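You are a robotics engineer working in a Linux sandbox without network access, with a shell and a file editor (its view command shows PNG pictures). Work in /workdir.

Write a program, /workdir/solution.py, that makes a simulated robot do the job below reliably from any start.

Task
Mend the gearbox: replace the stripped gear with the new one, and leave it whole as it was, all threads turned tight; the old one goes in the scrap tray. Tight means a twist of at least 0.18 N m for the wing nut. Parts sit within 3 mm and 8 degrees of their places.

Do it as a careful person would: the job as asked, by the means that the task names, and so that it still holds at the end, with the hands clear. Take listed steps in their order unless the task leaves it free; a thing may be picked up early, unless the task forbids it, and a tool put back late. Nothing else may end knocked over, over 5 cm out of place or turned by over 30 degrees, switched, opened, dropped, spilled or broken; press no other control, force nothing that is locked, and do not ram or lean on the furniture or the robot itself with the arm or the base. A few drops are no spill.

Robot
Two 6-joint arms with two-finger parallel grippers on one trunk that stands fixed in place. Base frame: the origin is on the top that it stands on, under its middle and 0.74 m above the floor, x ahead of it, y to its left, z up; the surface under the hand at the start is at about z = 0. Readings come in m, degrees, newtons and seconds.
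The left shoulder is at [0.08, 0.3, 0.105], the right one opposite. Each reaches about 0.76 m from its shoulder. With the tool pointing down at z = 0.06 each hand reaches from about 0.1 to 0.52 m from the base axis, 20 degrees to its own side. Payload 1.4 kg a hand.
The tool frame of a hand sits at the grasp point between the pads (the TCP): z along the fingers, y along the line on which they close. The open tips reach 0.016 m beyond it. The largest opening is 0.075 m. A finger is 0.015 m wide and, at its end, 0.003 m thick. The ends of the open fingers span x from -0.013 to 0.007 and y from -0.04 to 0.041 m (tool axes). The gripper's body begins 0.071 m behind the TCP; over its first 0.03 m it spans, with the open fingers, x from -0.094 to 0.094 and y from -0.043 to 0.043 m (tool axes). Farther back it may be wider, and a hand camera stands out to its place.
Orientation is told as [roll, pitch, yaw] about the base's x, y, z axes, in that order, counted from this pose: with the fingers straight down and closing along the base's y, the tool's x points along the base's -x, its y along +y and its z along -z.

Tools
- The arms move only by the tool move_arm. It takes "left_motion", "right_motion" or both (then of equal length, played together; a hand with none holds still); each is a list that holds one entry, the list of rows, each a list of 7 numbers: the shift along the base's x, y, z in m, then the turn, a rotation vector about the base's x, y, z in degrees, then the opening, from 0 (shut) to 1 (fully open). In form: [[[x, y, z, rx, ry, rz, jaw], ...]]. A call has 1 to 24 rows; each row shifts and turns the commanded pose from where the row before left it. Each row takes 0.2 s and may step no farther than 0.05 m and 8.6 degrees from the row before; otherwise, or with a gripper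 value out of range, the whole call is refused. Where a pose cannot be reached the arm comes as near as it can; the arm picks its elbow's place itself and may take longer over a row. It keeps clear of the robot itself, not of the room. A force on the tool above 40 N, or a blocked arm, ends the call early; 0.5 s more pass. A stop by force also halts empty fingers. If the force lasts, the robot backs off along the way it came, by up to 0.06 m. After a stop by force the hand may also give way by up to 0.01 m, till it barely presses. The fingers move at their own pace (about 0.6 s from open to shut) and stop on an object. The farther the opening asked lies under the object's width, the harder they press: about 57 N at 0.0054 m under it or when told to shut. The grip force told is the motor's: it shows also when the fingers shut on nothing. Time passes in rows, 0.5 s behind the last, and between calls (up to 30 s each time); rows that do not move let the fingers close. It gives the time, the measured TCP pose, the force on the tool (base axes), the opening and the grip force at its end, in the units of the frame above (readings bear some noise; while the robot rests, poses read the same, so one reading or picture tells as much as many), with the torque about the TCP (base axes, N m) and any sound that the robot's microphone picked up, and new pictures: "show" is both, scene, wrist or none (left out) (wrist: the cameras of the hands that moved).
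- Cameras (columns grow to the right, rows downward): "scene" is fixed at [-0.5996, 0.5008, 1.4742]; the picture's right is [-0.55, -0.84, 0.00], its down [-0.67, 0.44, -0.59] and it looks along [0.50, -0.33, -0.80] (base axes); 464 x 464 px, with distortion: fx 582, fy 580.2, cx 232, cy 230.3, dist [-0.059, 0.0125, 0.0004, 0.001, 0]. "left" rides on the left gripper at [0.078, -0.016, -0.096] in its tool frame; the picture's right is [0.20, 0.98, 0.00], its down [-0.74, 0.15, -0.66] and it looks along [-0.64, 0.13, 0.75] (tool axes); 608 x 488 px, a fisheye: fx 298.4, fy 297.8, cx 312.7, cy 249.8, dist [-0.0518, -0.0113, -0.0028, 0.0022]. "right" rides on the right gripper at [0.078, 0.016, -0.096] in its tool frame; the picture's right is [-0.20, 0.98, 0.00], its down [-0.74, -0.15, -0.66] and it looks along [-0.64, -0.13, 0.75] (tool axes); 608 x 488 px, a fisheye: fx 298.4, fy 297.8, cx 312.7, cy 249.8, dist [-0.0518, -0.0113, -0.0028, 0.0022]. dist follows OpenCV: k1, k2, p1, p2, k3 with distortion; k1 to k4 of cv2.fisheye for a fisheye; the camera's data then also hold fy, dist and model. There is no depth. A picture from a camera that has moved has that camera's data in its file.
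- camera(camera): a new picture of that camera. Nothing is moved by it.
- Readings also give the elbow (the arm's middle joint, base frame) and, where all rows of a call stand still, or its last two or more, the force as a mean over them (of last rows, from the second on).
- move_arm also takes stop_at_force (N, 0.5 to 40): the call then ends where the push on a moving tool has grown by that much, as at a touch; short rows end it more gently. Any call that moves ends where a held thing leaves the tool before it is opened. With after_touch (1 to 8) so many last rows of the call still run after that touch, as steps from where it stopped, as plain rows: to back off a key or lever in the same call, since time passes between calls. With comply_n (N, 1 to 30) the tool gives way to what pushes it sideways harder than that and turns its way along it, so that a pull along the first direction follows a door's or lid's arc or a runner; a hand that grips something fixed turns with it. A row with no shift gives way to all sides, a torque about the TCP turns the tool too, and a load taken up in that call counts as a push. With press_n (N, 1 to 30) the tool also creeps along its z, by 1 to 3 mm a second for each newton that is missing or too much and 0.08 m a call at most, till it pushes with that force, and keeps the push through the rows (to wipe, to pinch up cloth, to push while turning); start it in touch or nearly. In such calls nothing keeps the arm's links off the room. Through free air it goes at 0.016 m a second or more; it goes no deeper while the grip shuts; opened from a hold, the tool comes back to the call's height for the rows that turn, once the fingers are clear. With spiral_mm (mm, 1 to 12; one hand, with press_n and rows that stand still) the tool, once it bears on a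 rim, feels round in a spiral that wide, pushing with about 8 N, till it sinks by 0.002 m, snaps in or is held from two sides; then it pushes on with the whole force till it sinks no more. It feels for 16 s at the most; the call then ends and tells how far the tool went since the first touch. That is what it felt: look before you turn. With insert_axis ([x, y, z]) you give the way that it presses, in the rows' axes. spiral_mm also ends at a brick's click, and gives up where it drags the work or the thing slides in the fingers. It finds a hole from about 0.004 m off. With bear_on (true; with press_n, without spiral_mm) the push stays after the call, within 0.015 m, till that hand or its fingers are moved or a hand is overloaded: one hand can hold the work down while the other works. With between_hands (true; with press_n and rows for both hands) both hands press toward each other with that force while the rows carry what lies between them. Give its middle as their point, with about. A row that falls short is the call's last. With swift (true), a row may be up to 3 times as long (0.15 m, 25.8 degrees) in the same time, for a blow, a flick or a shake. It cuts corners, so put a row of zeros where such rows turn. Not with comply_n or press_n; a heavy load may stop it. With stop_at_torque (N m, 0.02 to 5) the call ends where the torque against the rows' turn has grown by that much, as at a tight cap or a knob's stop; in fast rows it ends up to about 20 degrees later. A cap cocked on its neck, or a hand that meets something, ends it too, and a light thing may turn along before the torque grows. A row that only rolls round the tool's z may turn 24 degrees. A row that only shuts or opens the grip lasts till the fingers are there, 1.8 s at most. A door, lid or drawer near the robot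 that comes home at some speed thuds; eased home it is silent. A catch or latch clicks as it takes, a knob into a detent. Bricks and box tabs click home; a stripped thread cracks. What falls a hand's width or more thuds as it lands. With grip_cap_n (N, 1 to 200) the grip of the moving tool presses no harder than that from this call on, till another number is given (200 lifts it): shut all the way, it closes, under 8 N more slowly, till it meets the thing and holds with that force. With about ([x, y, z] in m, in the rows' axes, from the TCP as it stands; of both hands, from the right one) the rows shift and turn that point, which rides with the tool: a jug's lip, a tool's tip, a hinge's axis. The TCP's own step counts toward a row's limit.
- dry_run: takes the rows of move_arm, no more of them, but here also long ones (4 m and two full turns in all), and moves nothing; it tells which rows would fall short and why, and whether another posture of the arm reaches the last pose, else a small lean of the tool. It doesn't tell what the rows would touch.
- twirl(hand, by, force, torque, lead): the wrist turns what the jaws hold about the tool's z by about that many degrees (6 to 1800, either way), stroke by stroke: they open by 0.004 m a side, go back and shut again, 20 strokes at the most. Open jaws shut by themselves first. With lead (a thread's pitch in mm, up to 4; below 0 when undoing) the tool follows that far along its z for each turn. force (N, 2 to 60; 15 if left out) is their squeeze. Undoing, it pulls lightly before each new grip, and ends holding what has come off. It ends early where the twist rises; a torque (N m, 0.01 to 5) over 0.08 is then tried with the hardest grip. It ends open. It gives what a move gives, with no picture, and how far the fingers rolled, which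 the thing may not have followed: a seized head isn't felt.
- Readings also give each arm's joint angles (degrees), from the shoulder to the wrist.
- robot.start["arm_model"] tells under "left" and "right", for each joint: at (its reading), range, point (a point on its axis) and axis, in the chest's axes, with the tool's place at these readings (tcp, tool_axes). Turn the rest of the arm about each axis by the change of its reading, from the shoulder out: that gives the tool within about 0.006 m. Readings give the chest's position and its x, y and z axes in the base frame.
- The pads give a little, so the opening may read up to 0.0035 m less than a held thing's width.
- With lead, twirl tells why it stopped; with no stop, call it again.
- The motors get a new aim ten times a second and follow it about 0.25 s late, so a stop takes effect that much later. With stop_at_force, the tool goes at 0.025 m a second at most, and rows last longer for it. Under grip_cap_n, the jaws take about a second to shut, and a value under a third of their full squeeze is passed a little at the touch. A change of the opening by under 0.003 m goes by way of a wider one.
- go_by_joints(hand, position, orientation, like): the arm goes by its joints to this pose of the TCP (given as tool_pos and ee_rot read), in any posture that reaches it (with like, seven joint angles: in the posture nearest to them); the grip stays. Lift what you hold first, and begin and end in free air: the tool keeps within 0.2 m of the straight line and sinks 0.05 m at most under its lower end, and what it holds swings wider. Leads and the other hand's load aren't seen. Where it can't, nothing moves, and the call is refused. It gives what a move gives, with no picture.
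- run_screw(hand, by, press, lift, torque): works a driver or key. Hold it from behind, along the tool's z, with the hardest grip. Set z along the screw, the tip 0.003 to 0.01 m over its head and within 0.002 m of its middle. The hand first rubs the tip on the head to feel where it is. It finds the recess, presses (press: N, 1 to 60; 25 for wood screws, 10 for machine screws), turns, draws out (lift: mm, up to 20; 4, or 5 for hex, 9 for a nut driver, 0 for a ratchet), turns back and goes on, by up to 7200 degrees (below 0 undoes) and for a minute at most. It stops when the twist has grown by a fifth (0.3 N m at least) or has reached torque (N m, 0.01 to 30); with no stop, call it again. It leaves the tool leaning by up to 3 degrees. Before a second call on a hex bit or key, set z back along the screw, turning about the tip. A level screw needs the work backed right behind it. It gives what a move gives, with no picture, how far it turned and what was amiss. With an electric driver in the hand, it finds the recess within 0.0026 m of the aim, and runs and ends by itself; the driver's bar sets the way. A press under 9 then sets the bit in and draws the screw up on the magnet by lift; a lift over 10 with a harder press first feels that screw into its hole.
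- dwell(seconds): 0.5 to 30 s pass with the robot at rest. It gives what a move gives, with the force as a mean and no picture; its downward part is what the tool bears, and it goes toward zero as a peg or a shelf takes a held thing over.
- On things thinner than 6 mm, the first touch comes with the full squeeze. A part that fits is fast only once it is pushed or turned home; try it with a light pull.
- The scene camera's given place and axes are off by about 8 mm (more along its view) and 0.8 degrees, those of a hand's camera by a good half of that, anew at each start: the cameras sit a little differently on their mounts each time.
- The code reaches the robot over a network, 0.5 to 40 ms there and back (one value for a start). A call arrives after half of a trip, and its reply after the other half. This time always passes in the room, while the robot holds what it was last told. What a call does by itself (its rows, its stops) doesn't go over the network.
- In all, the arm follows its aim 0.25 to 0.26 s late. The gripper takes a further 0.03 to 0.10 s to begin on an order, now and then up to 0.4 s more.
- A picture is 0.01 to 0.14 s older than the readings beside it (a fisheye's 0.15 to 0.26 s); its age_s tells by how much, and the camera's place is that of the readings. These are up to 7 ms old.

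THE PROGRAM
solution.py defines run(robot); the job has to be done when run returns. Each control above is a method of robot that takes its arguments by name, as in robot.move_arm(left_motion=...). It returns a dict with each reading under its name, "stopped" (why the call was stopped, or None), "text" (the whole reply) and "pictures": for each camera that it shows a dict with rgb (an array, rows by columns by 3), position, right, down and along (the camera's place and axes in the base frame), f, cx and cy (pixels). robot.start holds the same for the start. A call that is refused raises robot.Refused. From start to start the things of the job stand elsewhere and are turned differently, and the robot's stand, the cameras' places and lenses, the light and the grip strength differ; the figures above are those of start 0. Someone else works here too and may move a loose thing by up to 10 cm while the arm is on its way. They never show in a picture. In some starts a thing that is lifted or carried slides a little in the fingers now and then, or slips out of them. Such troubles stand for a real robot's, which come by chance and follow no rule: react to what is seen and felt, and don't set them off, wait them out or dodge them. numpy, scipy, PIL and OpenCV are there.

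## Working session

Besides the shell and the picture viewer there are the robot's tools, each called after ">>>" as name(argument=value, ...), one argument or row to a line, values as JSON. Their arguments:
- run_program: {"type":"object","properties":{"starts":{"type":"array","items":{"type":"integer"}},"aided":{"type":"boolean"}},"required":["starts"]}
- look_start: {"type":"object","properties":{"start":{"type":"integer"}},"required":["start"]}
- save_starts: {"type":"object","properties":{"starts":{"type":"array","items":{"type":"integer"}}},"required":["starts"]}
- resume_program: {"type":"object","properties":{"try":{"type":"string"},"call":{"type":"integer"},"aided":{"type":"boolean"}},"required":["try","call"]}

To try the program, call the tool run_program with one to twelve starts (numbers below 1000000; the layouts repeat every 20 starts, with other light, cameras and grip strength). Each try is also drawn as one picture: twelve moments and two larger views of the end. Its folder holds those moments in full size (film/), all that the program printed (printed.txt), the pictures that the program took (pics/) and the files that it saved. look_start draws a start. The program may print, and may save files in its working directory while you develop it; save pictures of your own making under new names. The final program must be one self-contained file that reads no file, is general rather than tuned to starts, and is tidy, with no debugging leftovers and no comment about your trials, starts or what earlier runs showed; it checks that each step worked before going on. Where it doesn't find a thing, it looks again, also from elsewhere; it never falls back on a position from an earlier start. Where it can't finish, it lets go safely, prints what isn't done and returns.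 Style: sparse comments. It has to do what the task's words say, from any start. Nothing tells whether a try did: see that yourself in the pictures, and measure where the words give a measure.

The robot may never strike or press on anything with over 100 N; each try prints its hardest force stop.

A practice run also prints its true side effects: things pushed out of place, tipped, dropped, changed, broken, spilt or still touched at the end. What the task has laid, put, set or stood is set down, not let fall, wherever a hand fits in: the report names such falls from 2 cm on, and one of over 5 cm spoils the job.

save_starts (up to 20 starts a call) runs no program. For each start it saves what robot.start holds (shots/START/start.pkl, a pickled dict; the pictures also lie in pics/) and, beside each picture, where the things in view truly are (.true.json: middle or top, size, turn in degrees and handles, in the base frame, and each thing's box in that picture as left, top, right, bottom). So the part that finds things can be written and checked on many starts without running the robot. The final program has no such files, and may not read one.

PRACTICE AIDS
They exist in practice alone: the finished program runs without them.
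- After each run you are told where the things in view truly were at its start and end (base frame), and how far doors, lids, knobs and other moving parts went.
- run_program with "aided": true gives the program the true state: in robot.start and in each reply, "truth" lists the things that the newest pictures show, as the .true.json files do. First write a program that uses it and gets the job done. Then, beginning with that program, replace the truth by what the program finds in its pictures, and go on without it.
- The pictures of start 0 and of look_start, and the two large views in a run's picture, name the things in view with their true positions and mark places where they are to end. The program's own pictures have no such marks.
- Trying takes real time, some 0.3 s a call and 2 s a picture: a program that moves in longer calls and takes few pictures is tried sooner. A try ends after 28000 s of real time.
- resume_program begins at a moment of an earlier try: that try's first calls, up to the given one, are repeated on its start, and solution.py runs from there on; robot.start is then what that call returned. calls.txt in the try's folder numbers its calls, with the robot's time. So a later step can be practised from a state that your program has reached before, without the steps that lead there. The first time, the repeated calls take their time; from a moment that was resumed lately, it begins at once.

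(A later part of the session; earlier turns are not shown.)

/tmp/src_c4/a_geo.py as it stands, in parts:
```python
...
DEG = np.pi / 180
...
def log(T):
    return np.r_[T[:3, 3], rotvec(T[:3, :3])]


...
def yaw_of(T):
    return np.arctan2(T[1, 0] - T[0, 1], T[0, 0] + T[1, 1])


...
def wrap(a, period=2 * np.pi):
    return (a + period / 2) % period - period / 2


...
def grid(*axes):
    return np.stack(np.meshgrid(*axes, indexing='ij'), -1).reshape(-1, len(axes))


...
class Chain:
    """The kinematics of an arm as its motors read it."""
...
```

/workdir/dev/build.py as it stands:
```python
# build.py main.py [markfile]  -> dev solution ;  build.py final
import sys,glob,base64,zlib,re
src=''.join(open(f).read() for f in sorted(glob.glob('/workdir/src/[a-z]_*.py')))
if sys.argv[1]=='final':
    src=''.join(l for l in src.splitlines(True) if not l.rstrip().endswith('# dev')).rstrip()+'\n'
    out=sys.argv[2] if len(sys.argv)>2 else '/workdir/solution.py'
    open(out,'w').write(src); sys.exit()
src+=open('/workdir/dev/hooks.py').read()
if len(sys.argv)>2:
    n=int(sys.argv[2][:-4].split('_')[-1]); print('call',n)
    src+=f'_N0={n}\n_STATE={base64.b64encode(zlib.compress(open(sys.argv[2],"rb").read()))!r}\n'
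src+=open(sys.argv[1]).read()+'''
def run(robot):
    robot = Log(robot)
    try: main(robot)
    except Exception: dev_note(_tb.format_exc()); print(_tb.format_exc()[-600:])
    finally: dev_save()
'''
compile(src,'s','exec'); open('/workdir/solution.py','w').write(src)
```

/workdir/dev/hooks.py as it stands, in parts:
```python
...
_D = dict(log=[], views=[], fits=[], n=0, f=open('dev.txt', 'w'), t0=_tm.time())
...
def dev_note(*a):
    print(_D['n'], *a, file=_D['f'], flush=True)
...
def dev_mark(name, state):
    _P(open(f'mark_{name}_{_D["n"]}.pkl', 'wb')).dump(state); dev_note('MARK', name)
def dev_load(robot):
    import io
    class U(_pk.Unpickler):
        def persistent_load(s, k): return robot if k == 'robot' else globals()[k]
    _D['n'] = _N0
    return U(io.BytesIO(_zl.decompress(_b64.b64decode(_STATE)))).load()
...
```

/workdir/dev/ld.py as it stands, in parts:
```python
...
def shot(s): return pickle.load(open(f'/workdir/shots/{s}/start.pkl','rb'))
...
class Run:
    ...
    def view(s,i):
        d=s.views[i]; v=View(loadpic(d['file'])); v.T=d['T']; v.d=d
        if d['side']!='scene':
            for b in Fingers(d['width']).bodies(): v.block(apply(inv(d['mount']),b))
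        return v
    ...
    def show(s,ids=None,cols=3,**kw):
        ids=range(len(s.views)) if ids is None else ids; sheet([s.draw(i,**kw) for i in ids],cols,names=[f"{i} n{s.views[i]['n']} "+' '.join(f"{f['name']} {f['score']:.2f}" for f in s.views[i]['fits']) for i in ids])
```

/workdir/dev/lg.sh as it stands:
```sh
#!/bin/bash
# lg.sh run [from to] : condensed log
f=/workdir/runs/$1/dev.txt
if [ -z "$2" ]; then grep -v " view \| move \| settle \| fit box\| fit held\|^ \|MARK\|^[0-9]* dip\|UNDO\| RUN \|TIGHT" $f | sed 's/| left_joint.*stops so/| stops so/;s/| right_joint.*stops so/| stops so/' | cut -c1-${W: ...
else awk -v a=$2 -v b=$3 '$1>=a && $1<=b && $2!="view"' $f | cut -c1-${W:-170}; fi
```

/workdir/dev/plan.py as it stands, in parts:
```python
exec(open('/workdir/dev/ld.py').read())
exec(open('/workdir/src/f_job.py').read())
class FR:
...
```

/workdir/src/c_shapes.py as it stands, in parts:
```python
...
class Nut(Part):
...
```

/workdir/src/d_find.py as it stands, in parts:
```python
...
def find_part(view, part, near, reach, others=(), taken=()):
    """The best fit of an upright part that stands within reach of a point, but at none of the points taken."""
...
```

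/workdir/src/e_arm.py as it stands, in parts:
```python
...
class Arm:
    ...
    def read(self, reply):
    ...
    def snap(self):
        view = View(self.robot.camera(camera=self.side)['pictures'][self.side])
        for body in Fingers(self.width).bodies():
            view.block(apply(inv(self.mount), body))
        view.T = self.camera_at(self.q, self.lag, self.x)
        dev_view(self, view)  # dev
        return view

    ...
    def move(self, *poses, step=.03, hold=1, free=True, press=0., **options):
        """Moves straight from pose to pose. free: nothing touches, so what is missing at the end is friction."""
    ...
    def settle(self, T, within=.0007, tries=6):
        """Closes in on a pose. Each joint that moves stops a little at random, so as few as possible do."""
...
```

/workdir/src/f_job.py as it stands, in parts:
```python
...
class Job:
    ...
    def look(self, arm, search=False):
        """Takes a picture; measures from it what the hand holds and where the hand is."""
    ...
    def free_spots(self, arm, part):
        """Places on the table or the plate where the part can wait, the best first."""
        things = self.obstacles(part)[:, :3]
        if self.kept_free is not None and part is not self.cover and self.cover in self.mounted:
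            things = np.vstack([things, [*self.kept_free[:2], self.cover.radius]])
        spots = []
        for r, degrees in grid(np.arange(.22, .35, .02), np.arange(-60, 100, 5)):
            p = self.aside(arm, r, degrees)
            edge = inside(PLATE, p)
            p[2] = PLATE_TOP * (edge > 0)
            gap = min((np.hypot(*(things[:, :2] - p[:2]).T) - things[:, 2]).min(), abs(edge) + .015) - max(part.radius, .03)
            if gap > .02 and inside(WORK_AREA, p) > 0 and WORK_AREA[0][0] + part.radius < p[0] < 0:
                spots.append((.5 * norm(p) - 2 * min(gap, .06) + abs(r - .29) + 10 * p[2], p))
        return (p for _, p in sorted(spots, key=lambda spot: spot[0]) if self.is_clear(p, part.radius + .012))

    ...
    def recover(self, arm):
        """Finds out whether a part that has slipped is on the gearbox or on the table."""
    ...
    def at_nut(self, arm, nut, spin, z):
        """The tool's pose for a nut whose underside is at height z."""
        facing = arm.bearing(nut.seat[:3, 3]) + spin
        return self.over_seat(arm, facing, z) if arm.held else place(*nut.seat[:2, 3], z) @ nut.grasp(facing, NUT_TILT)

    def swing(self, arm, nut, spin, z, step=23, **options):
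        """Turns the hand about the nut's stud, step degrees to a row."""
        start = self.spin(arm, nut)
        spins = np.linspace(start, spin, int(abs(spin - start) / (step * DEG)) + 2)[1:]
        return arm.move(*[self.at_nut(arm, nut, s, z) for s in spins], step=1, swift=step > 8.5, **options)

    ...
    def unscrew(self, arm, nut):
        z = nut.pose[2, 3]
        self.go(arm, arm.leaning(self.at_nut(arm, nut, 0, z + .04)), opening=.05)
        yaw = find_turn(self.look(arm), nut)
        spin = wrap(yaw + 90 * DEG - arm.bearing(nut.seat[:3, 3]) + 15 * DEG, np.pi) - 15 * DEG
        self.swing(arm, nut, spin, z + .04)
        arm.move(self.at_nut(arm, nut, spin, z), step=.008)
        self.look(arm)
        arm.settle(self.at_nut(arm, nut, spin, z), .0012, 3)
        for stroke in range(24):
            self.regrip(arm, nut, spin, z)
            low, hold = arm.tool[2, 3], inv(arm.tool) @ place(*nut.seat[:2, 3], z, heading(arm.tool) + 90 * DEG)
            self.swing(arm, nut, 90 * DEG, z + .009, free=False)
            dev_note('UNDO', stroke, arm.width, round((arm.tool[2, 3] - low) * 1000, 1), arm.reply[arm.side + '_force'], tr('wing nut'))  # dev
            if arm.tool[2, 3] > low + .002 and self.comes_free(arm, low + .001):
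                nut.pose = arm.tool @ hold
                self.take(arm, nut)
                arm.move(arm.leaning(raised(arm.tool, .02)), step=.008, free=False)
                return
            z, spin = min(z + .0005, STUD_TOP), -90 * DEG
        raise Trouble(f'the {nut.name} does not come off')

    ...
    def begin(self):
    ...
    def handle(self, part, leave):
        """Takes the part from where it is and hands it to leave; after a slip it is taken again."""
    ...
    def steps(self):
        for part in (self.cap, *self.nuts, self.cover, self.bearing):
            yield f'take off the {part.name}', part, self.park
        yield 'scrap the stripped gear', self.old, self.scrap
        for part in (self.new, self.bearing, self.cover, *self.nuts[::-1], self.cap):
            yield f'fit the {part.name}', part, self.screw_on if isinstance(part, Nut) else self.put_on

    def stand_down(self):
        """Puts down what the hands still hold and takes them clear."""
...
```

```bash
cd /workdir; python - <<'E'
p='/workdir/src/f_job.py'; s=open(p).read()
s=s.replace("grid(np.arange(.22, .35, .02), np.arange(-60, 100, 5))","grid(np.arange(.18, .39, .02), np.arange(-60, 121, 5))")
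s=s.replace('''        self.swing(arm, nut, spin, z + .04)
        arm.move(self.at_nut(arm, nut, spin, z), step=.008)
        self.look(arm)
        arm.settle(self.at_nut(arm, nut, spin, z), .0012, 3)
''','''        arm.move(self.at_nut(arm, nut, 0, z), step=.008)
        self.look(arm)
''')
s=s.replace("+ abs(r - .29) + 10 * p[2], p))","+ abs(r - .29) + 3 * max(0, .22 - r) + 10 * p[2], p))")
open(p,'w').write(s)
E
python dev/plan.py | cut -c1-160 | sed -n '5,7p;10p;15,20p'
python - <<'E'
exec(open('/workdir/dev/ld.py').read())
exec(open('/workdir/src/f_job.py').read())
# nut table detection on old views
import collections
for run in ('017_start17','017_start8','017_start4'):
    R=Run(run)
    for i,d in enumerate(R.views):
        for f in d['fits']:
            if 'wing' in f['name']:
                v=R.view(i); T=v.T@f['C']; nut=Nut('n',T); t0=time.time()
                F=find_part(v,nut,T[:2,3],.012); T2=v.T@F.C
                print(run,i,d['n'],'old',round(f['score'],2),round(wrap(yaw_of(T),np.pi)/DEG),'new',round(F.score,2),F.count,round(wrap(yaw_of(T2),np.pi)/DEG),((T2-T)[:3,3]*1e3).round(1),round(time.time()-t0,2))
E
```

```text
4 r5 n30 (-120,-25) | l12 n159 (-21,189) rm8/3 | r12 n22 (-33,-149P) rm12/7 | r8 n44 (-154,-513) | r4 n20 (-122,-97) new 16.0
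5 l0 n101 (-176,479) | l12 n75 (-296,463) rm13/7 | l12 n54 (-143,413) rm11/5 | l2 n13 (-2,398) | l0 n42 (-107,548) new 5.0
6 l5 n87 (-3,162) | l12 n78 (-175,579) rm12/7 | r12 n84 (-20,-514) rm12/7 | l10 n34 (-2,498) | l5 n50 (-296,563) new 9.0
9 l5 n134 (-0,200) | l12 n120 (-64,158) rm12/6 | l12 n108 (-160,442) rm4/-1 | l8 n12 (-180,-8) | l5 n79 (-276,479) new 9.0
14 l0 n92 (-176,479) | l12 n70 (-296,463) rm12/7 | l12 n49 (-143,413) rm11/5 | l2 n11 (-2,398) | l0 n42 (-107,548) new 5.0
15 l5 n144 (-71,361) | l12 n120 (-18,303) rm11/6 | l12 n117 (-128,446) rm4/-2 | l8 n15 (-180,-8) | l5 n89 (-251,476) new 9.0
16 l5 n127 (-120,25) | l12 n118 (-43,175) rm12/7 | r12 n73 (-120,-125) rm8/3 | l8 n121 (-21,411) | l4 n103 (-178,520) new 9.0
17 l5 n89 (-176,579) | l12 n64 (-1,317) rm12/7 | r12 n82 (-20,-515) rm12/7 | l10 n36 (-2,498) | l5 n52 (-296,563) new 9.0
18 l0 n67 (-249,476) | l12 n42 (-310,391) rm12/7 | l12 n28 (-200,420) rm11/5 | l2 n30 (-28,446) | l0 n23 (-174,499) new 5.0
19 l5 n114 (-120,25) | l12 n105 (-154,513) rm12/7 | r12 n73 (-120,-125) rm8/3 | l8 n38 (-8,390) | l4 n74 (-275,529) new 9.0
017_start17 23 126 old 0.6 -48 new 0.6 181 -48 [ 0.   0.  -0.1] 0.46
017_start17 27 194 old 0.52 27 new 0.52 182 27 [ 0. -0. -0.] 0.58
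017_start17 78 369 old 0.43 -34 new 0.57 183 -50 [-0.1 -0.2  0.4] 0.66
017_start17 78 369 old 0.43 -34 new 0.57 183 -50 [-0.1 -0.2  0.4] 0.84
017_start8 23 116 old 0.61 -83 new 0.61 184 -83 [ 0.  -0.  -0.1] 0.6
017_start8 27 179 old 0.72 85 new 0.72 173 85 [-0. -0.  0.] 0.82
017_start8 71 323 old 0.55 -82 new 0.55 183 -82 [ 0.   0.  -0.1] 0.59
017_start8 72 325 old 0.56 -82 new 0.56 177 -82 [-0. -0.  0.] 0.69
017_start4 24 118 old 0.6 -13 new 0.59 183 -13 [-0. -0. -0.] 0.63
017_start4 28 184 old 0.61 17 new 0.61 184 17 [-0.1  0.1  0.2] 0.49
```

```bash
cd /workdir; cat > exp/full.py <<'E'
def main(robot):
    if '_STATE' in globals(): J=dev_load(robot)
    else:
        J=Job(robot); J.stage=0; J.begin(); dev_mark('s0',J)
    try:
        for A in J.arms.values():
            if A.held and A.width < A.held.width-.004: J.recover(A)
        for k,(name,part,leave) in list(enumerate(J.steps()))[J.stage:globals().get('UNTIL',99)]:
            dev_note('STEP',k,name,_D.get('time'))
            J.handle(part,leave); J.stage=k+1; dev_mark(f's{k+1}',J)
        dev_note('DONE'); print('DONE')
    except Trouble as e:
        dev_note('FAIL',e,_tb.format_exc()); print('FAIL',e)
        dev_mark('fail',J)
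        for A in J.arms.values(): A.snap()
    J.stand_down()
E
python dev/build.py exp/full.py
```

```text
(no output)
```

>>> run_program(
  starts=[20,24,23,38],
  aided=true,
)

```text
start 20: the program ran to its end; ended at 356 s after 226 calls; force stops 0; side effects: none; picture: runs/021_start20/film.png
truly, at the start (base frame, m): new gear middle [0.27, 0.321, 0.018], turned 151.0 degrees; gearbox cover middle [0.31, 0.05, 0.072], turned -90.0 degrees; wing nut middle [0.31, 0.123, 0.073], turned -90.0 degrees; wing nut middle [0.31, -0.023, 0.073], turned -90.0 degrees; spline cap middle [0.31, 0.05, 0.108], turned -90.0 degrees; scrap tray top [0.32, -0.27, 0.004], turned -90.0 degrees; scrap tray middle [0.32, -0.27, 0.015], turned -90.0 degrees; leaflet middle [0.599, 0.079, 0.133], turned -70.0 degrees; parts bin middle [0.665, -0.48, 0.063], turned -88.0 degrees
truly, at the end (base frame, m): new gear middle [0.27, 0.321, 0.018], turned 151.0 degrees; shaft bearing middle [0.061, 0.578, 0.006], turned 46.0 degrees; gearbox cover middle [0.244, 0.513, 0.016], turned -40.0 degrees; wing nut middle [0.189, 0.088, 0.01], turned 108.0 degrees; wing nut middle [0.193, -0.09, 0.01], turned -98.0 degrees; spline cap middle [0.314, 0.213, 0.016], turned -64.0 degrees; stripped gear middle [0.31, 0.05, 0.051], turned -90.0 degrees; scrap tray top [0.32, -0.27, 0.004], turned -90.0 degrees; scrap tray middle [0.32, -0.27, 0.015], turned -90.0 degrees; parts bin middle [0.665, -0.48, 0.063], turned -88.0 degrees
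FAIL the left hand cannot reach [-0.251  0.528  0.072]
The left hand stays where it is: the left hand cannot reach [-0.251  0.528  0.066].

start 24: the program ran to its end; ended at 914 s after 569 calls; force stops 0; side effects: none; picture: runs/021_start24/film.png
truly, at the start (base frame, m): new gear middle [0.166, 0.222, 0.018], turned 91.0 degrees; gearbox cover middle [0.31, -0.05, 0.072], turned -90.0 degrees; wing nut middle [0.31, 0.023, 0.073], turned -90.0 degrees; wing nut middle [0.31, -0.123, 0.073], turned -90.0 degrees; spline cap middle [0.31, -0.05, 0.108], turned -90.0 degrees; scrap tray top [0.32, -0.37, 0.004], turned -90.0 degrees; scrap tray middle [0.32, -0.37, 0.015], turned -90.0 degrees; leaflet middle [0.564, -0.121, 0.133], turned -86.0 degrees; parts bin middle [0.665, -0.58, 0.063], turned -88.0 degrees
truly, at the end (base frame, m): shaft bearing middle [0.31, -0.05, 0.075], turned -135.0 degrees; gearbox cover middle [0.31, -0.05, 0.072], turned -91.0 degrees; wing nut middle [0.31, 0.023, 0.073], turned -171.0 degrees; wing nut middle [0.31, -0.123, 0.073], turned -91.0 degrees; spline cap middle [0.31, -0.05, 0.109], turned -93.0 degrees; stripped gear middle [0.32, -0.378, 0.022], turned -149.0 degrees; scrap tray top [0.32, -0.37, 0.004], turned -90.0 degrees; scrap tray middle [0.32, -0.37, 0.015], turned -90.0 degrees; leaflet middle [0.564, -0.121, 0.133], turned -86.0 degrees
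DONE

start 23: the program ran to its end; ended at 205 s after 139 calls; force stops 0; side effects: none; picture: runs/021_start23/film.png
truly, at the start (base frame, m): new gear middle [0.197, 0.381, 0.018], turned 158.0 degrees; gearbox cover middle [0.36, 0.1, 0.072], turned -90.0 degrees; wing nut middle [0.36, 0.173, 0.073], turned -90.0 degrees; wing nut middle [0.36, 0.027, 0.073], turned -90.0 degrees; spline cap middle [0.36, 0.1, 0.108], turned -90.0 degrees; scrap tray top [0.37, -0.22, 0.004], turned -90.0 degrees; scrap tray middle [0.37, -0.22, 0.015], turned -90.0 degrees; parts bin middle [0.715, -0.43, 0.063], turned -88.0 degrees; leaflet middle [0.668, -0.025, 0.133], turned -94.0 degrees
truly, at the end (base frame, m): new gear middle [0.197, 0.381, 0.018], turned 158.0 degrees; shaft bearing middle [0.36, 0.1, 0.075], turned -90.0 degrees; gearbox cover middle [0.36, 0.1, 0.072], turned -90.0 degrees; wing nut middle [0.22, 0.135, 0.01], turned 103.0 degrees; wing nut middle [0.36, 0.027, 0.073], turned -90.0 degrees; spline cap middle [0.205, 0.044, 0.016], turned -117.0 degrees; scrap tray top [0.37, -0.22, 0.004], turned -90.0 degrees; scrap tray middle [0.37, -0.22, 0.015], turned -90.0 degrees; parts bin middle [0.715, -0.43, 0.063], turned -88.0 degrees
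FAIL the fingers do not get hold of the second wing nut

start 38: the program ran to its end; ended at 496 s after 338 calls; force stops 0; side effects: none; picture: runs/021_start38/film.png
truly, at the start (base frame, m): new gear middle [0.231, 0.348, 0.018], turned 31.0 degrees; gearbox cover middle [0.26, 0.1, 0.072], turned -90.0 degrees; wing nut middle [0.26, 0.173, 0.073], turned -90.0 degrees; wing nut middle [0.26, 0.027, 0.073], turned -90.0 degrees; spline cap middle [0.26, 0.1, 0.108], turned -90.0 degrees; scrap tray top [0.27, -0.22, 0.004], turned -90.0 degrees; scrap tray middle [0.27, -0.22, 0.015], turned -90.0 degrees; parts bin middle [0.615, -0.43, 0.063], turned -88.0 degrees; leaflet middle [0.557, 0.041, 0.133], turned -87.0 degrees
truly, at the end (base frame, m): gearbox cover middle [0.261, 0.1, 0.072], turned -90.0 degrees; wing nut middle [0.042, 0.599, 0.01], turned -85.0 degrees; wing nut middle [0.043, 0.462, 0.01], turned -113.0 degrees; spline cap middle [0.139, 0.122, 0.016], turned -153.0 degrees; stripped gear middle [0.29, -0.222, 0.022], turned -130.0 degrees; scrap tray top [0.27, -0.22, 0.004], turned -90.0 degrees; scrap tray middle [0.27, -0.22, 0.015], turned -90.0 degrees; parts bin middle [0.615, -0.43, 0.063], turned -88.0 degrees
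FAIL the left hand cannot reach [-0.219  0.365  0.123]
The left hand stays where it is: the left hand cannot reach [-0.219  0.365  0.123].
```

```bash
cd /workdir; W=190 dev/lg.sh 021_start24; grep "TIGHT\| RUN " runs/021_start24/dev.txt | cut -c1-150
```

```text
34 tray [ 0.013  -0.3288] 0.9567495725598968
34 fit new gear 0.16 342 [-242.27  672.87   -0.2    -0.      0.02   55.12]
34 fit new gear 0.19 357 [ 56.75 635.52  -1.63   0.05  -0.09  21.46]
34 fit new gear 0.09 279 [ 86.19 166.9   -0.48   0.03  -0.02   9.77]
34 fit new gear 0.62 369 [-143.91  272.61    2.46   -0.02    0.17    0.77]
34 STEP 0 take off the cap 44.3
52 fit cap 0.84 124 [-128.76    3.07    2.71   -0.11    0.15    0.  ]
52 STEP 1 take off the first wing nut 72.0
108 PULL 10.0 [-1.7, 1.9, -3.1] [([0.309, 0.025, 0.09], -143.0, 0), ([0.31, -0.123, 0.073], -90.0, 0)]
117 fit first wing nut 0.69 178 [-22.5  185.69   0.51  -0.13   0.14  49.56]
117 STEP 2 take off the second wing nut 187.6
175 PULL 14.9 [0.7, -0.6, -3.4] [([0.287, 0.135, 0.01], 140.0, 0), ([0.309, -0.125, 0.094], -41.0, 1)]
184 fit second wing nut 0.61 169 [-128.56  -71.61    1.06   -0.04    0.14   19.17]
184 STEP 3 take off the cover 303.9
204 fit cover 0.72 423 [-176.19 -507.17    3.88    0.57   -0.01  109.47]
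204 STEP 4 take off the bearing 330.7
224 fit bearing 0.89 198 [ -43.75 -158.96    9.95   -0.08    0.1     0.  ]
224 STEP 5 scrap the stripped gear 355.5
237 tray [ 0.013  -0.3248] 0.5
245 fit stripped gear 0.71 396 [  10.42 -327.85    4.65    0.08    0.7    59.89]
245 STEP 6 fit the new gear 380.5
247 fit new gear 0.66 395 [-143.29  272.18    2.29    0.29    0.52    0.92]
252 fit new gear 0.68 378 [-141.64  270.92    2.77    0.05    0.34    0.73]
254 fit new gear 0.63 320 [-139.47  270.21    3.18   -0.09    0.59    1.64]
270 ENTER new gear [ -0.9   0.1 113.8   0.5   2.4 -59.7]
276 SEAT new gear [ -0.3   0.3  33.9  -0.2   0.  -60. ] [1.1, -2.4, 7.1] [([0.31, -0.05, 0.051], 30.0, 0)]
280 fit shaft new gear 0.72 112 [-0.4   0.81  0.65 -0.44  0.03 60.82]
280 STEP 7 fit the bearing 416.9
283 fit bearing 0.88 198 [ -42.79 -159.17    9.21   -0.09   -0.03    0.  ]
286 fit bearing 0.84 197 [ -43.51 -159.13    9.5    -0.1    -0.21   -0.  ]
288 fit bearing 0.8 196 [ -43.64 -159.73    9.89    0.12    0.05    0.  ]
304 ENTER bearing [  0.3   0.3 115.9  -1.4   1.1 -44.2]
306 SEAT bearing [  0.4   0.2  68.7   0.5  -0.3 -44.8] [2.7, 2.6, 7.1] []
310 fit shaft bearing 0.75 160 [0.54 0.03 0.69 0.01 0.22 0.  ]
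310 STEP 8 fit the cover 456.1
312 fit cover 0.72 432 [-177.01 -508.79    1.11    0.27    0.26  109.5 ]
315 fit cover 0.68 418 [-176.4  -508.7     2.01    0.23    0.24  109.54]
317 fit cover 0.59 406 [-176.65 -509.08    1.16    0.09    0.38  109.52]
335 ENTER cover [ -0.6  -0.1 111.5  -1.6   2.6   0.1]
341 SEAT cover [ 0.4 -0.  55.9 -0.1  0.3 -0.1] [2.1, 4.2, 8.3] []
345 fit shaft cover 0.61 349 [ 0.91  0.83 -0.52 -0.39  0.22 -0.11]
345 STEP 9 fit the second wing nut 496.7
347 fit second wing nut 0.61 181 [-127.06  -69.52   -0.35    0.02    0.09   20.16]
350 fit second wing nut 0.54 178 [-127.5   -68.55    0.07   -0.12    0.16   19.03]
352 fit second wing nut 0.46 170 [-129.22  -68.37   -0.95   -0.1     0.03   20.24]
368 PULL 1.3 [-1.7, 0.3, -10.6] [([0.287, 0.135, 0.01], 140.0, 0), ([0.31, -0.123, 0.079], 122.0, 0)]
413 SHORT time_s: 654.1 | right_tool_pos: [0.3077, -0.1091, 0.0859] | right_ee_rot: [2.5, -17.2, -4.9] | right_force: [0.2, 1.1, 0.8] | right_moment: [-0.11, -0.09, -0.15] | right_width: 0.0
442 fit shaft second wing nut 0.56 160 [ -0.42  -0.67   0.01  -0.34  -0.43 178.71]
442 STEP 10 fit the first wing nut 682.7
446 fit first wing nut 0.64 179 [-21.67 184.7   -0.56  -0.08   0.15  50.29]
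449 fit first wing nut 0.62 179 [-21.68 183.88  -0.33   0.01   0.08  49.65]
451 fit first wing nut 0.54 170 [-20.64 183.1    0.02  -0.17   0.32  49.54]
470 PULL 0.6 [-3.8, 4.0, -13.1] [([0.31, 0.023, 0.079], 44.0, 0), ([0.31, -0.123, 0.073], -91.0, 0)]
515 SHORT time_s: 850.7 | left_tool_pos: [0.3091, 0.0211, 0.0826] | left_ee_rot: [1.0, -14.0, -125.7] | left_force: [2.4, -0.7, -0.5] | left_moment: [-0.04, -0.02, -0.11] | left_width: 0.013
533 fit shaft first wing nut 0.68 167 [-0.22 -0.51  0.92  0.04 -0.34 99.73]
533 STEP 11 fit the cap 869.1
536 fit cap 0.86 124 [-125.07    5.36   -1.43   -0.03    0.06    0.  ]
539 fit cap 0.82 124 [-124.59    6.12   -0.22    0.25    0.06    0.  ]
541 fit cap 0.85 124 [-124.95    4.66    0.63   -0.04    0.2     0.  ]
559 ENTER cap [  0.2   0.  116.3  -1.    1.1  -2.2]
561 SEAT cap [ 0.1  0.2 93.2  0.1 -0.  -2.5] [3.6, 2.3, 8.2] []
565 fit shaft cap 0.84 124 [ 0.16  0.17  1.01 -0.06  0.2  -0.  ]
565 DONE
569 real 1470 sim 914.5
372 RUN 0 True 0.07 0.0148 -88 [([0.287, 0.135, 0.01], 140.0, 0), ([0.31, -0.123, 0.078], -56.0, 0)]
377 RUN 1 True 0.04 0.0148 -89 [([0.287, 0.135, 0.01], 140.0, 0), ([0.31, -0.123, 0.078], 121.0, 0)]
381 RUN 2 True 0.06 0.0146 -88 [([0.287, 0.135, 0.01], 140.0, 0), ([0.31, -0.123, 0.077], -59.0, 0)]
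385 RUN 3 True 0.07 0.0146 -87 [([0.287, 0.135, 0.01], 140.0, 0), ([0.31, -0.123, 0.077], 119.0, 0)]
389 RUN 4 True 0.06 0.0146 -87 [([0.287, 0.135, 0.01], 140.0, 0), ([0.31, -0.123, 0.076], -63.0, 0)]
393 RUN 5 True 0.05 0.0146 -87 [([0.287, 0.135, 0.01], 140.0, 0), ([0.31, -0.123, 0.075], 115.0, 0)]
397 RUN 6 True 0.06 0.0144 -87 [([0.287, 0.135, 0.01], 140.0, 0), ([0.31, -0.123, 0.075], -67.0, 0)]
401 RUN 7 True 0.05 0.0143 -87 [([0.287, 0.135, 0.01], 140.0, 0), ([0.31, -0.123, 0.074], 109.0, 0)]
405 RUN 8 True 0.12 0.0142 -88 [([0.287, 0.135, 0.01], 140.0, 0), ([0.31, -0.123, 0.074], -76.0, 0)]
409 RUN 9 True 0.06 0.0138 -87 [([0.287, 0.135, 0.01], 140.0, 0), ([0.31, -0.123, 0.073], 104.0, 0)]
413 RUN 10 False -0.15 0.0139 -37 [([0.287, 0.135, 0.01], 140.0, 0), ([0.31, -0.123, 0.073], -25.0, 0)]
414 TIGHT 0.03 5.4 -34 [([0.287, 0.135, 0.01], 140.0, 0), ([0.31, -0.123, 0.073], -24.0, 0)]
415 TIGHT 0.04 5.1 -39 [([0.287, 0.135, 0.01], 140.0, 0), ([0.31, -0.123, 0.073], -28.0, 0)]
416 TIGHT 0.05 5.7 -42 [([0.287, 0.135, 0.01], 140.0, 0), ([0.31, -0.123, 0.073], -31.0, 0)]
417 TIGHT 0.09 5.8 -46 [([0.287, 0.135, 0.01], 140.0, 0), ([0.31, -0.123, 0.073], -35.0, 0)]
418 TIGHT 0.03 5.5 -51 [([0.287, 0.135, 0.01], 140.0, 0), ([0.31, -0.123, 0.073], -40.0, 0)]
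419 TIGHT 0.06 5.5 -54 [([0.287, 0.135, 0.01], 140.0, 0), ([0.31, -0.123, 0.073], -44.0, 0)]
420 TIGHT 0.05 5.6 -58 [([0.287, 0.135, 0.01], 140.0, 0), ([0.31, -0.123, 0.073], -48.0, 0)]
421 TIGHT 0.04 5.5 -62 [([0.287, 0.135, 0.01], 140.0, 0), ([0.31, -0.123, 0.073], -52.0, 0)]
422 TIGHT 0.05 5.7 -66 [([0.287, 0.135, 0.01], 140.0, 0), ([0.31, -0.123, 0.073], -56.0, 0)]
423 TIGHT 0.04 5.4 -71 [([0.287, 0.135, 0.01], 140.0, 0), ([0.31, -0.123, 0.073], -60.0, 0)]
424 TIGHT 0.03 5.7 -74 [([0.287, 0.135, 0.01], 140.0, 0), ([0.31, -0.123, 0.073], -64.0, 0)]
425 TIGHT 0.1 5.8 -78 [([0.287, 0.135, 0.01], 140.0, 0), ([0.31, -0.123, 0.073], -68.0, 0)]
426 TIGHT 0.1 6.0 -82 [([0.287, 0.135, 0.01], 140.0, 0), ([0.31, -0.123, 0.073], -71.0, 0)]
427 TIGHT 0.15 6.1 -86 [([0.287, 0.135, 0.01], 140.0, 0), ([0.31, -0.123, 0.073], -75.0, 0)]
428 TIGHT 0.18 6.4 -90 [([0.287, 0.135, 0.01], 140.0, 0), ([0.31, -0.123, 0.073], -79.0, 0)]
429 TIGHT 0.16 6.3 -94 [([0.287, 0.135, 0.01], 140.0, 0), ([0.31, -0.123, 0.073], -83.0, 0)]
430 TIGHT 0.21 6.5 -98 [([0.287, 0.135, 0.01], 140.0, 0), ([0.31, -0.123, 0.073], -87.0, 0)]
433 RUN 11 False -0.35 0.014 88 [([0.287, 0.135, 0.01], 140.0, 0), ([0.31, -0.123, 0.073], -84.0, 0)]
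434 TIGHT -0.03 4.4 89 [([0.287, 0.135, 0.01], 140.0, 0), ([0.31, -0.123, 0.073], -83.0, 0)]
435 TIGHT 0.24 5.9 87 [([0.287, 0.135, 0.01], 140.0, 0), ([0.31, -0.123, 0.073], -83.0, 0)]
436 TIGHT 0.33 6.6 83 [([0.287, 0.135, 0.01], 140.0, 0), ([0.31, -0.123, 0.073], -85.0, 0)]
437 TIGHT 0.37 6.8 80 [([0.287, 0.135, 0.01], 140.0, 0), ([0.31, -0.123, 0.073], -88.0, 0)]
438 TIGHT 0.41 7.1 76 [([0.287, 0.135, 0.01], 140.0, 0), ([0.31, -0.123, 0.073], -91.0, 0)]
475 RUN 0 True 0.04 0.0148 -88 [([0.31, 0.023, 0.078], -136.0, 0), ([0.31, -0.123, 0.073], -91.0, 0)]
479 RUN 1 True 0.08 0.0148 -87 [([0.31, 0.023, 0.078], 44.0, 0), ([0.31, -0.123, 0.073], -91.0, 0)]
483 RUN 2 True 0.06 0.0146 -88 [([0.31, 0.023, 0.077], -139.0, 0), ([0.31, -0.123, 0.073], -91.0, 0)]
487 RUN 3 True 0.07 0.0146 -89 [([0.31, 0.023, 0.077], 38.0, 0), ([0.31, -0.123, 0.073], -91.0, 0)]
491 RUN 4 True 0.08 0.0146 -89 [([0.31, 0.023, 0.076], -143.0, 0), ([0.31, -0.123, 0.073], -91.0, 0)]
495 RUN 5 True 0.07 0.0146 -88 [([0.31, 0.023, 0.076], 36.0, 0), ([0.31, -0.123, 0.073], -91.0, 0)]
499 RUN 6 True 0.06 0.0145 -89 [([0.31, 0.023, 0.075], -148.0, 0), ([0.31, -0.123, 0.073], -91.0, 0)]
503 RUN 7 True 0.06 0.0143 -88 [([0.31, 0.023, 0.074], 31.0, 0), ([0.31, -0.123, 0.073], -91.0, 0)]
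507 RUN 8 True 0.04 0.014 -88 [([0.31, 0.023, 0.074], -153.0, 0), ([0.31, -0.123, 0.073], -91.0, 0)]
511 RUN 9 True 0.05 0.014 -88 [([0.31, 0.023, 0.073], 23.0, 0), ([0.31, -0.123, 0.073], -91.0, 0)]
515 RUN 10 False -0.11 0.0139 -80 [([0.31, 0.023, 0.073], -147.0, 0), ([0.31, -0.123, 0.073], -91.0, 0)]
516 TIGHT 0.07 -3.5 -80 [([0.31, 0.023, 0.073], -148.0, 0), ([0.31, -0.123, 0.073], -91.0, 0)]
517 TIGHT 0.13 -4.0 -83 [([0.31, 0.023, 0.073], -151.0, 0), ([0.31, -0.123, 0.073], -91.0, 0)]
518 TIGHT 0.18 -3.9 -87 [([0.31, 0.023, 0.073], -155.0, 0), ([0.31, -0.123, 0.073], -91.0, 0)]
519 TIGHT 0.21 -4.3 -91 [([0.31, 0.023, 0.073], -159.0, 0), ([0.31, -0.123, 0.073], -91.0, 0)]
520 TIGHT 0.28 -5.0 -94 [([0.31, 0.023, 0.073], -162.0, 0), ([0.31, -0.123, 0.073], -91.0, 0)]
521 TIGHT 0.35 -5.2 -98 [([0.31, 0.023, 0.073], -166.0, 0), ([0.31, -0.123, 0.073], -91.0, 0)]
526 RUN 11 False -0.19 0.0139 83 [([0.31, 0.023, 0.073], -166.0, 0), ([0.31, -0.123, 0.073], -91.0, 0)]
527 TIGHT 0.21 -4.5 82 [([0.31, 0.023, 0.073], -166.0, 0), ([0.31, -0.123, 0.073], -91.0, 0)]
528 TIGHT 0.35 -5.2 79 [([0.31, 0.023, 0.073], -167.0, 0), ([0.31, -0.123, 0.073], -91.0, 0)]
529 TIGHT 0.41 -5.3 75 [([0.31, 0.023, 0.073], -170.0, 0), ([0.31, -0.123, 0.073], -91.0, 0)]
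```

View /workdir/runs/021_start24/film.png

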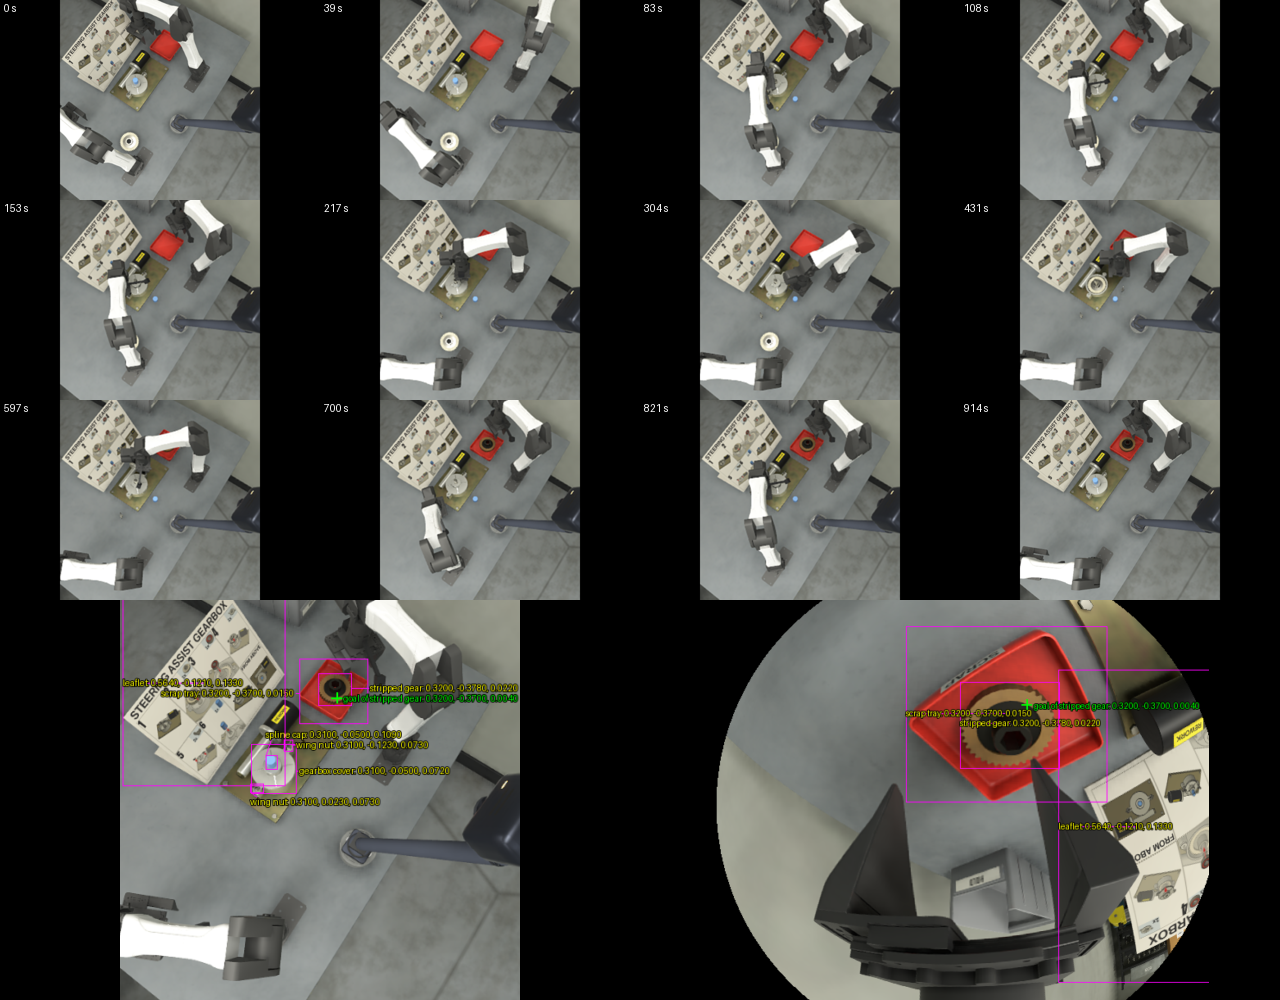

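```bash
cd /workdir; for r in 20 38 23; do echo == $r; grep -A14 FAIL runs/021_start$r/dev.txt | grep -v "\^\^" | cut -c1-150 | grep "File\|FAIL"; done; W=200 dev/lg.sh 021_start23 120 139; python - <<'E'
exec(open('/workdir/dev/ld.py').read())
print(np.degrees(Chain(shot(0),'left').limits))
E
```

```text
== 20
221 FAIL the left hand cannot reach [-0.251  0.528  0.072] Traceback (most recent call last):
  File "solution.py", line 1607, in main
  File "solution.py", line 1508, in handle
  File "solution.py", line 1241, in park
  File "solution.py", line 1241, in <genexpr>
  File "solution.py", line 1235, in set_down
== 38
333 FAIL the left hand cannot reach [-0.219  0.365  0.123] Traceback (most recent call last):
  File "solution.py", line 1607, in main
  File "solution.py", line 1503, in handle
  File "solution.py", line 1291, in fetch
  File "solution.py", line 1267, in best_grasp
  File "solution.py", line 1138, in choose
== 23
133 FAIL the fingers do not get hold of the second wing nut Traceback (most recent call last):
  File "solution.py", line 1607, in main
  File "solution.py", line 1505, in handle
  File "solution.py", line 1408, in unscrew
  File "solution.py", line 1392, in regrip
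120 move 3 [ 0.22 -0.26 -0.18  0.59 -0.   -1.01] [-2.1 -0.1  2.7  0.2 -0.  -1.5] [-5.0, 2.7, -1.2] 
120 settle [-2.1 -0.1  2.7  0.2 -0.  -1.5]
121 settle [ 2.6 -1.5  6.6  0.2 -1.3 -0.4]
125 fit box 0.57 356 [0.79 1.3  0.66 0.19 0.26 0.05]
125 settle [ 0.   1.8  3.6  0.8 -0.4  0.7]
126 settle [ 0.1  1.3  2.3  0.7 -0.1  0.2]
130 fit box 0.53 389 [-0.76 -0.71  0.12  0.   -0.   -0.07]
130 settle [ 0.3 -0.2  1.6  0.4 -0.  -0.4]
133 fit box 0.57 390 [ 0.09 -0.07  0.01 -0.01  0.01 -0.04]
133 FAIL the fingers do not get hold of the second wing nut Traceback (most recent call last):
133 MARK fail
137 move 4 [-0.27 -0.1   0.62 -0.25 -0.05  0.03] [-1.9 -0.7 -2.3  0.2  0.2 -0.4] [3.0, -1.6, 2.6] 
139 move 18 [ 0.1  -0.29  0.99 -0.25 -0.19  0.12] [-2.1 -2.2 -3.2 -0.4  0.3 -0. ] [2.4, 0.1, 2.0] 
139 real 401 sim 204.9
[[-148.  173.]
 [ -88.  118.]
 [   2.  175.]
 [ -88.   88.]
 [   2.  178.]
 [-118.  118.]]
```

```bash
cd /workdir; W=200 dev/lg.sh 021_start24 36 46;  W=200 dev/lg.sh 021_start24 559 563
```

```text
36 fit box 0.66 687 [-0.9  -1.05  0.23 -0.12  0.21  0.14]
37 move 4 [ 0.27 -0.56 -0.36 -0.1  -0.5  -0.22] [-1.5  4.   4.7  1.2 -0.3  0.7] [3.9, 4.6, 2.2] 
38 fit box 0.65 578 [ 0.45  0.68 -0.12  0.1  -0.04  0.04]
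38 settle [-1.   4.6  4.6  1.3 -0.4  0.7]
39 settle [-1.6  1.   2.2 -0.1 -0.4  0.1]
40 settle [-0.8 -0.2  0.7 -0.8 -0.6 -0.1]
42 fit held 0.93 45 [-0.76 -0.28  0.37 -0.32 -0.11 -0.  ]
42 fit box 0.58 457 [-0.64 -0.41  0.03 -0.02  0.05 -0.05]
43 move 6 [0.22 0.5  0.15 0.13 0.22 0.36] [-1.5  0.6 -3.5 -0.8  0.4 -0.2] [-2.2, -3.3, -2.0] pop
44 fit held 0.95 45 [-0.63 -0.3   0.06  0.14 -0.43 -0.  ]
44 fit box 0.6 589 [-0.19  0.28  0.19 -0.06  0.05  0.18]
46 move 9 [-0.1   0.11 -0.03 -0.26  0.14 -0.35] [ 1.9  0.8 -0.6  0.2 -0.2  0.3] [0.5, 0.1, 2.0] 
559 fit held 0.87 47 [-0.26 -0.38  0.42  0.09 -0.12 -0.  ]
559 fit box 0.51 533 [-0.18 -0.41 -0.49  0.05  0.05  0.06]
559 ENTER cap [  0.2   0.  116.3  -1.    1.1  -2.2]
560 move 5 [ 0.06  0.45 -0.49 -0.02 -0.04  0.43] [ 0.8  2.1 -1.2  0.   0.1 -0.2] [3.6, 2.3, 8.2] 
561 fit held 0.93 47 [ 0.48  0.13 -0.39 -0.09  0.17  0.  ]
561 fit box 0.49 460 [-0.71 -2.3  -0.33 -0.22  0.13  0.05]
561 SEAT cap [ 0.1  0.2 93.2  0.1 -0.  -2.5] [3.6, 2.3, 8.2] []
```

```bash
cd /workdir; W=200 dev/lg.sh 021_start23 113 121; python - <<'E'
exec(open('/workdir/dev/ld.py').read())
R=Run('021_start23')
for i in range(119,134): n,kw,r=R.log[i]; print(i,n,r.get('left_width'),r.get('left_ee_rot'),r.get('left_tool_pos'))
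ids=[i for i,v in enumerate(R.views) if 112<v['n']<134][:6]
R.show(ids,cols=3,sc=2,fits=False,at=[0,-.073,.075],h=110)
E
grep -A30 FAIL runs/021_start20/dev.txt | grep -v "\^\^" | sed -n '12,20p' | cut -c1-150;grep -A30 FAIL runs/021_start38/dev.txt | grep -v "\^\^" | sed -n '12,20p' | cut -c1-150
```

```text
113 move 5 [0.07 0.5  0.03 0.07 0.24 0.12] [-0.4  0.9 -2.1  0.6  0.3  0.1] [0.7, 0.7, -2.0] 
114 fit box 0.38 307 [ 0.98  1.66 -0.69  0.26  0.13  0.29]
114 fit first wing nut 0.67 172 [-140.1    36.94    1.02   -0.12    0.15   13.18]
114 MARK s2
114 STEP 2 take off the second wing nut 177.4
115 move 13 [-0.59  0.82 -0.39  0.03  0.29  0.83] [ 5.1  3.2 -4.1  0.4  0.3  1.9] [2.4, -2.7, 2.0] 
116 fit box 0.61 595 [ 0.18  0.57  0.21 -0.07  0.06  0.04]
117 move 6 [-0.75 -0.19  0.27 -0.35  0.05  0.33] [ 5.2  4.6  0.3 -0.3 -0.3  1.4] [-0.2, -0.7, 5.5] 
118 fit box 0.58 532 [-0.75  0.54  0.67  0.24  0.13 -0.09]
120 move 3 [ 0.22 -0.26 -0.18  0.59 -0.   -1.01] [-2.1 -0.1  2.7  0.2 -0.  -1.5] [-5.0, 2.7, -1.2] 
120 settle [-2.1 -0.1  2.7  0.2 -0.  -1.5]
121 settle [ 2.6 -1.5  6.6  0.2 -1.3 -0.4]
119 move_arm 0.0503 [-1.3, -11.2, -43.7] [0.3554, 0.0274, 0.0805]
120 move_arm 0.0503 [-1.5, -12.6, -90.0] [0.3631, 0.0328, 0.078]
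121 move_arm 0.0503 [-2.5, -12.9, -90.8] [0.3589, 0.0331, 0.0752]
122 move_arm 0.0503 [-1.7, -13.4, -91.9] [0.3621, 0.0307, 0.0785]
123 move_arm 0.0231 [-1.8, -13.3, -91.8] [0.3623, 0.031, 0.0781]
124 move_arm 0.0502 [-1.8, -13.3, -91.8] [0.3623, 0.0311, 0.0781]
125 camera None None None
126 move_arm 0.0502 [-1.4, -13.1, -91.3] [0.3623, 0.0323, 0.0798]
127 move_arm 0.0502 [-1.3, -12.8, -90.9] [0.3627, 0.0329, 0.0796]
128 move_arm 0.0204 [-1.4, -12.8, -90.8] [0.3617, 0.0331, 0.0802]
129 move_arm 0.0503 [-1.4, -12.8, -90.9] [0.3614, 0.0328, 0.0801]
130 camera None None None
131 move_arm 0.0204 [-1.4, -12.8, -90.9] [0.3612, 0.0326, 0.0802]
132 move_arm 0.0503 [-1.4, -12.8, -90.9] [0.3614, 0.0327, 0.0803]
133 camera None None None
  File "solution.py", line 1173, in let_go
    arm.move(arm.leaning(raised(arm.tool, rise)), step=.012, free=False)
  File "solution.py", line 777, in leaning
    raise Trouble(f'the {self.side} hand cannot reach {np.round(T[:3, 3], 3)}')
<run_path>.Trouble: the left hand cannot reach [-0.251  0.528  0.072]

221 MARK fail
222 view 40 right
223 view 41 left
  File "solution.py", line 1097, in route
    return arm.route(T, floor)
  File "solution.py", line 913, in route
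    poses.append(self.leaning(frame(R, p)))
  File "solution.py", line 777, in leaning
    raise Trouble(f'the {self.side} hand cannot reach {np.round(T[:3, 3], 3)}')
<run_path>.Trouble: the left hand cannot reach [-0.219  0.365  0.123]

333 MARK fail
```

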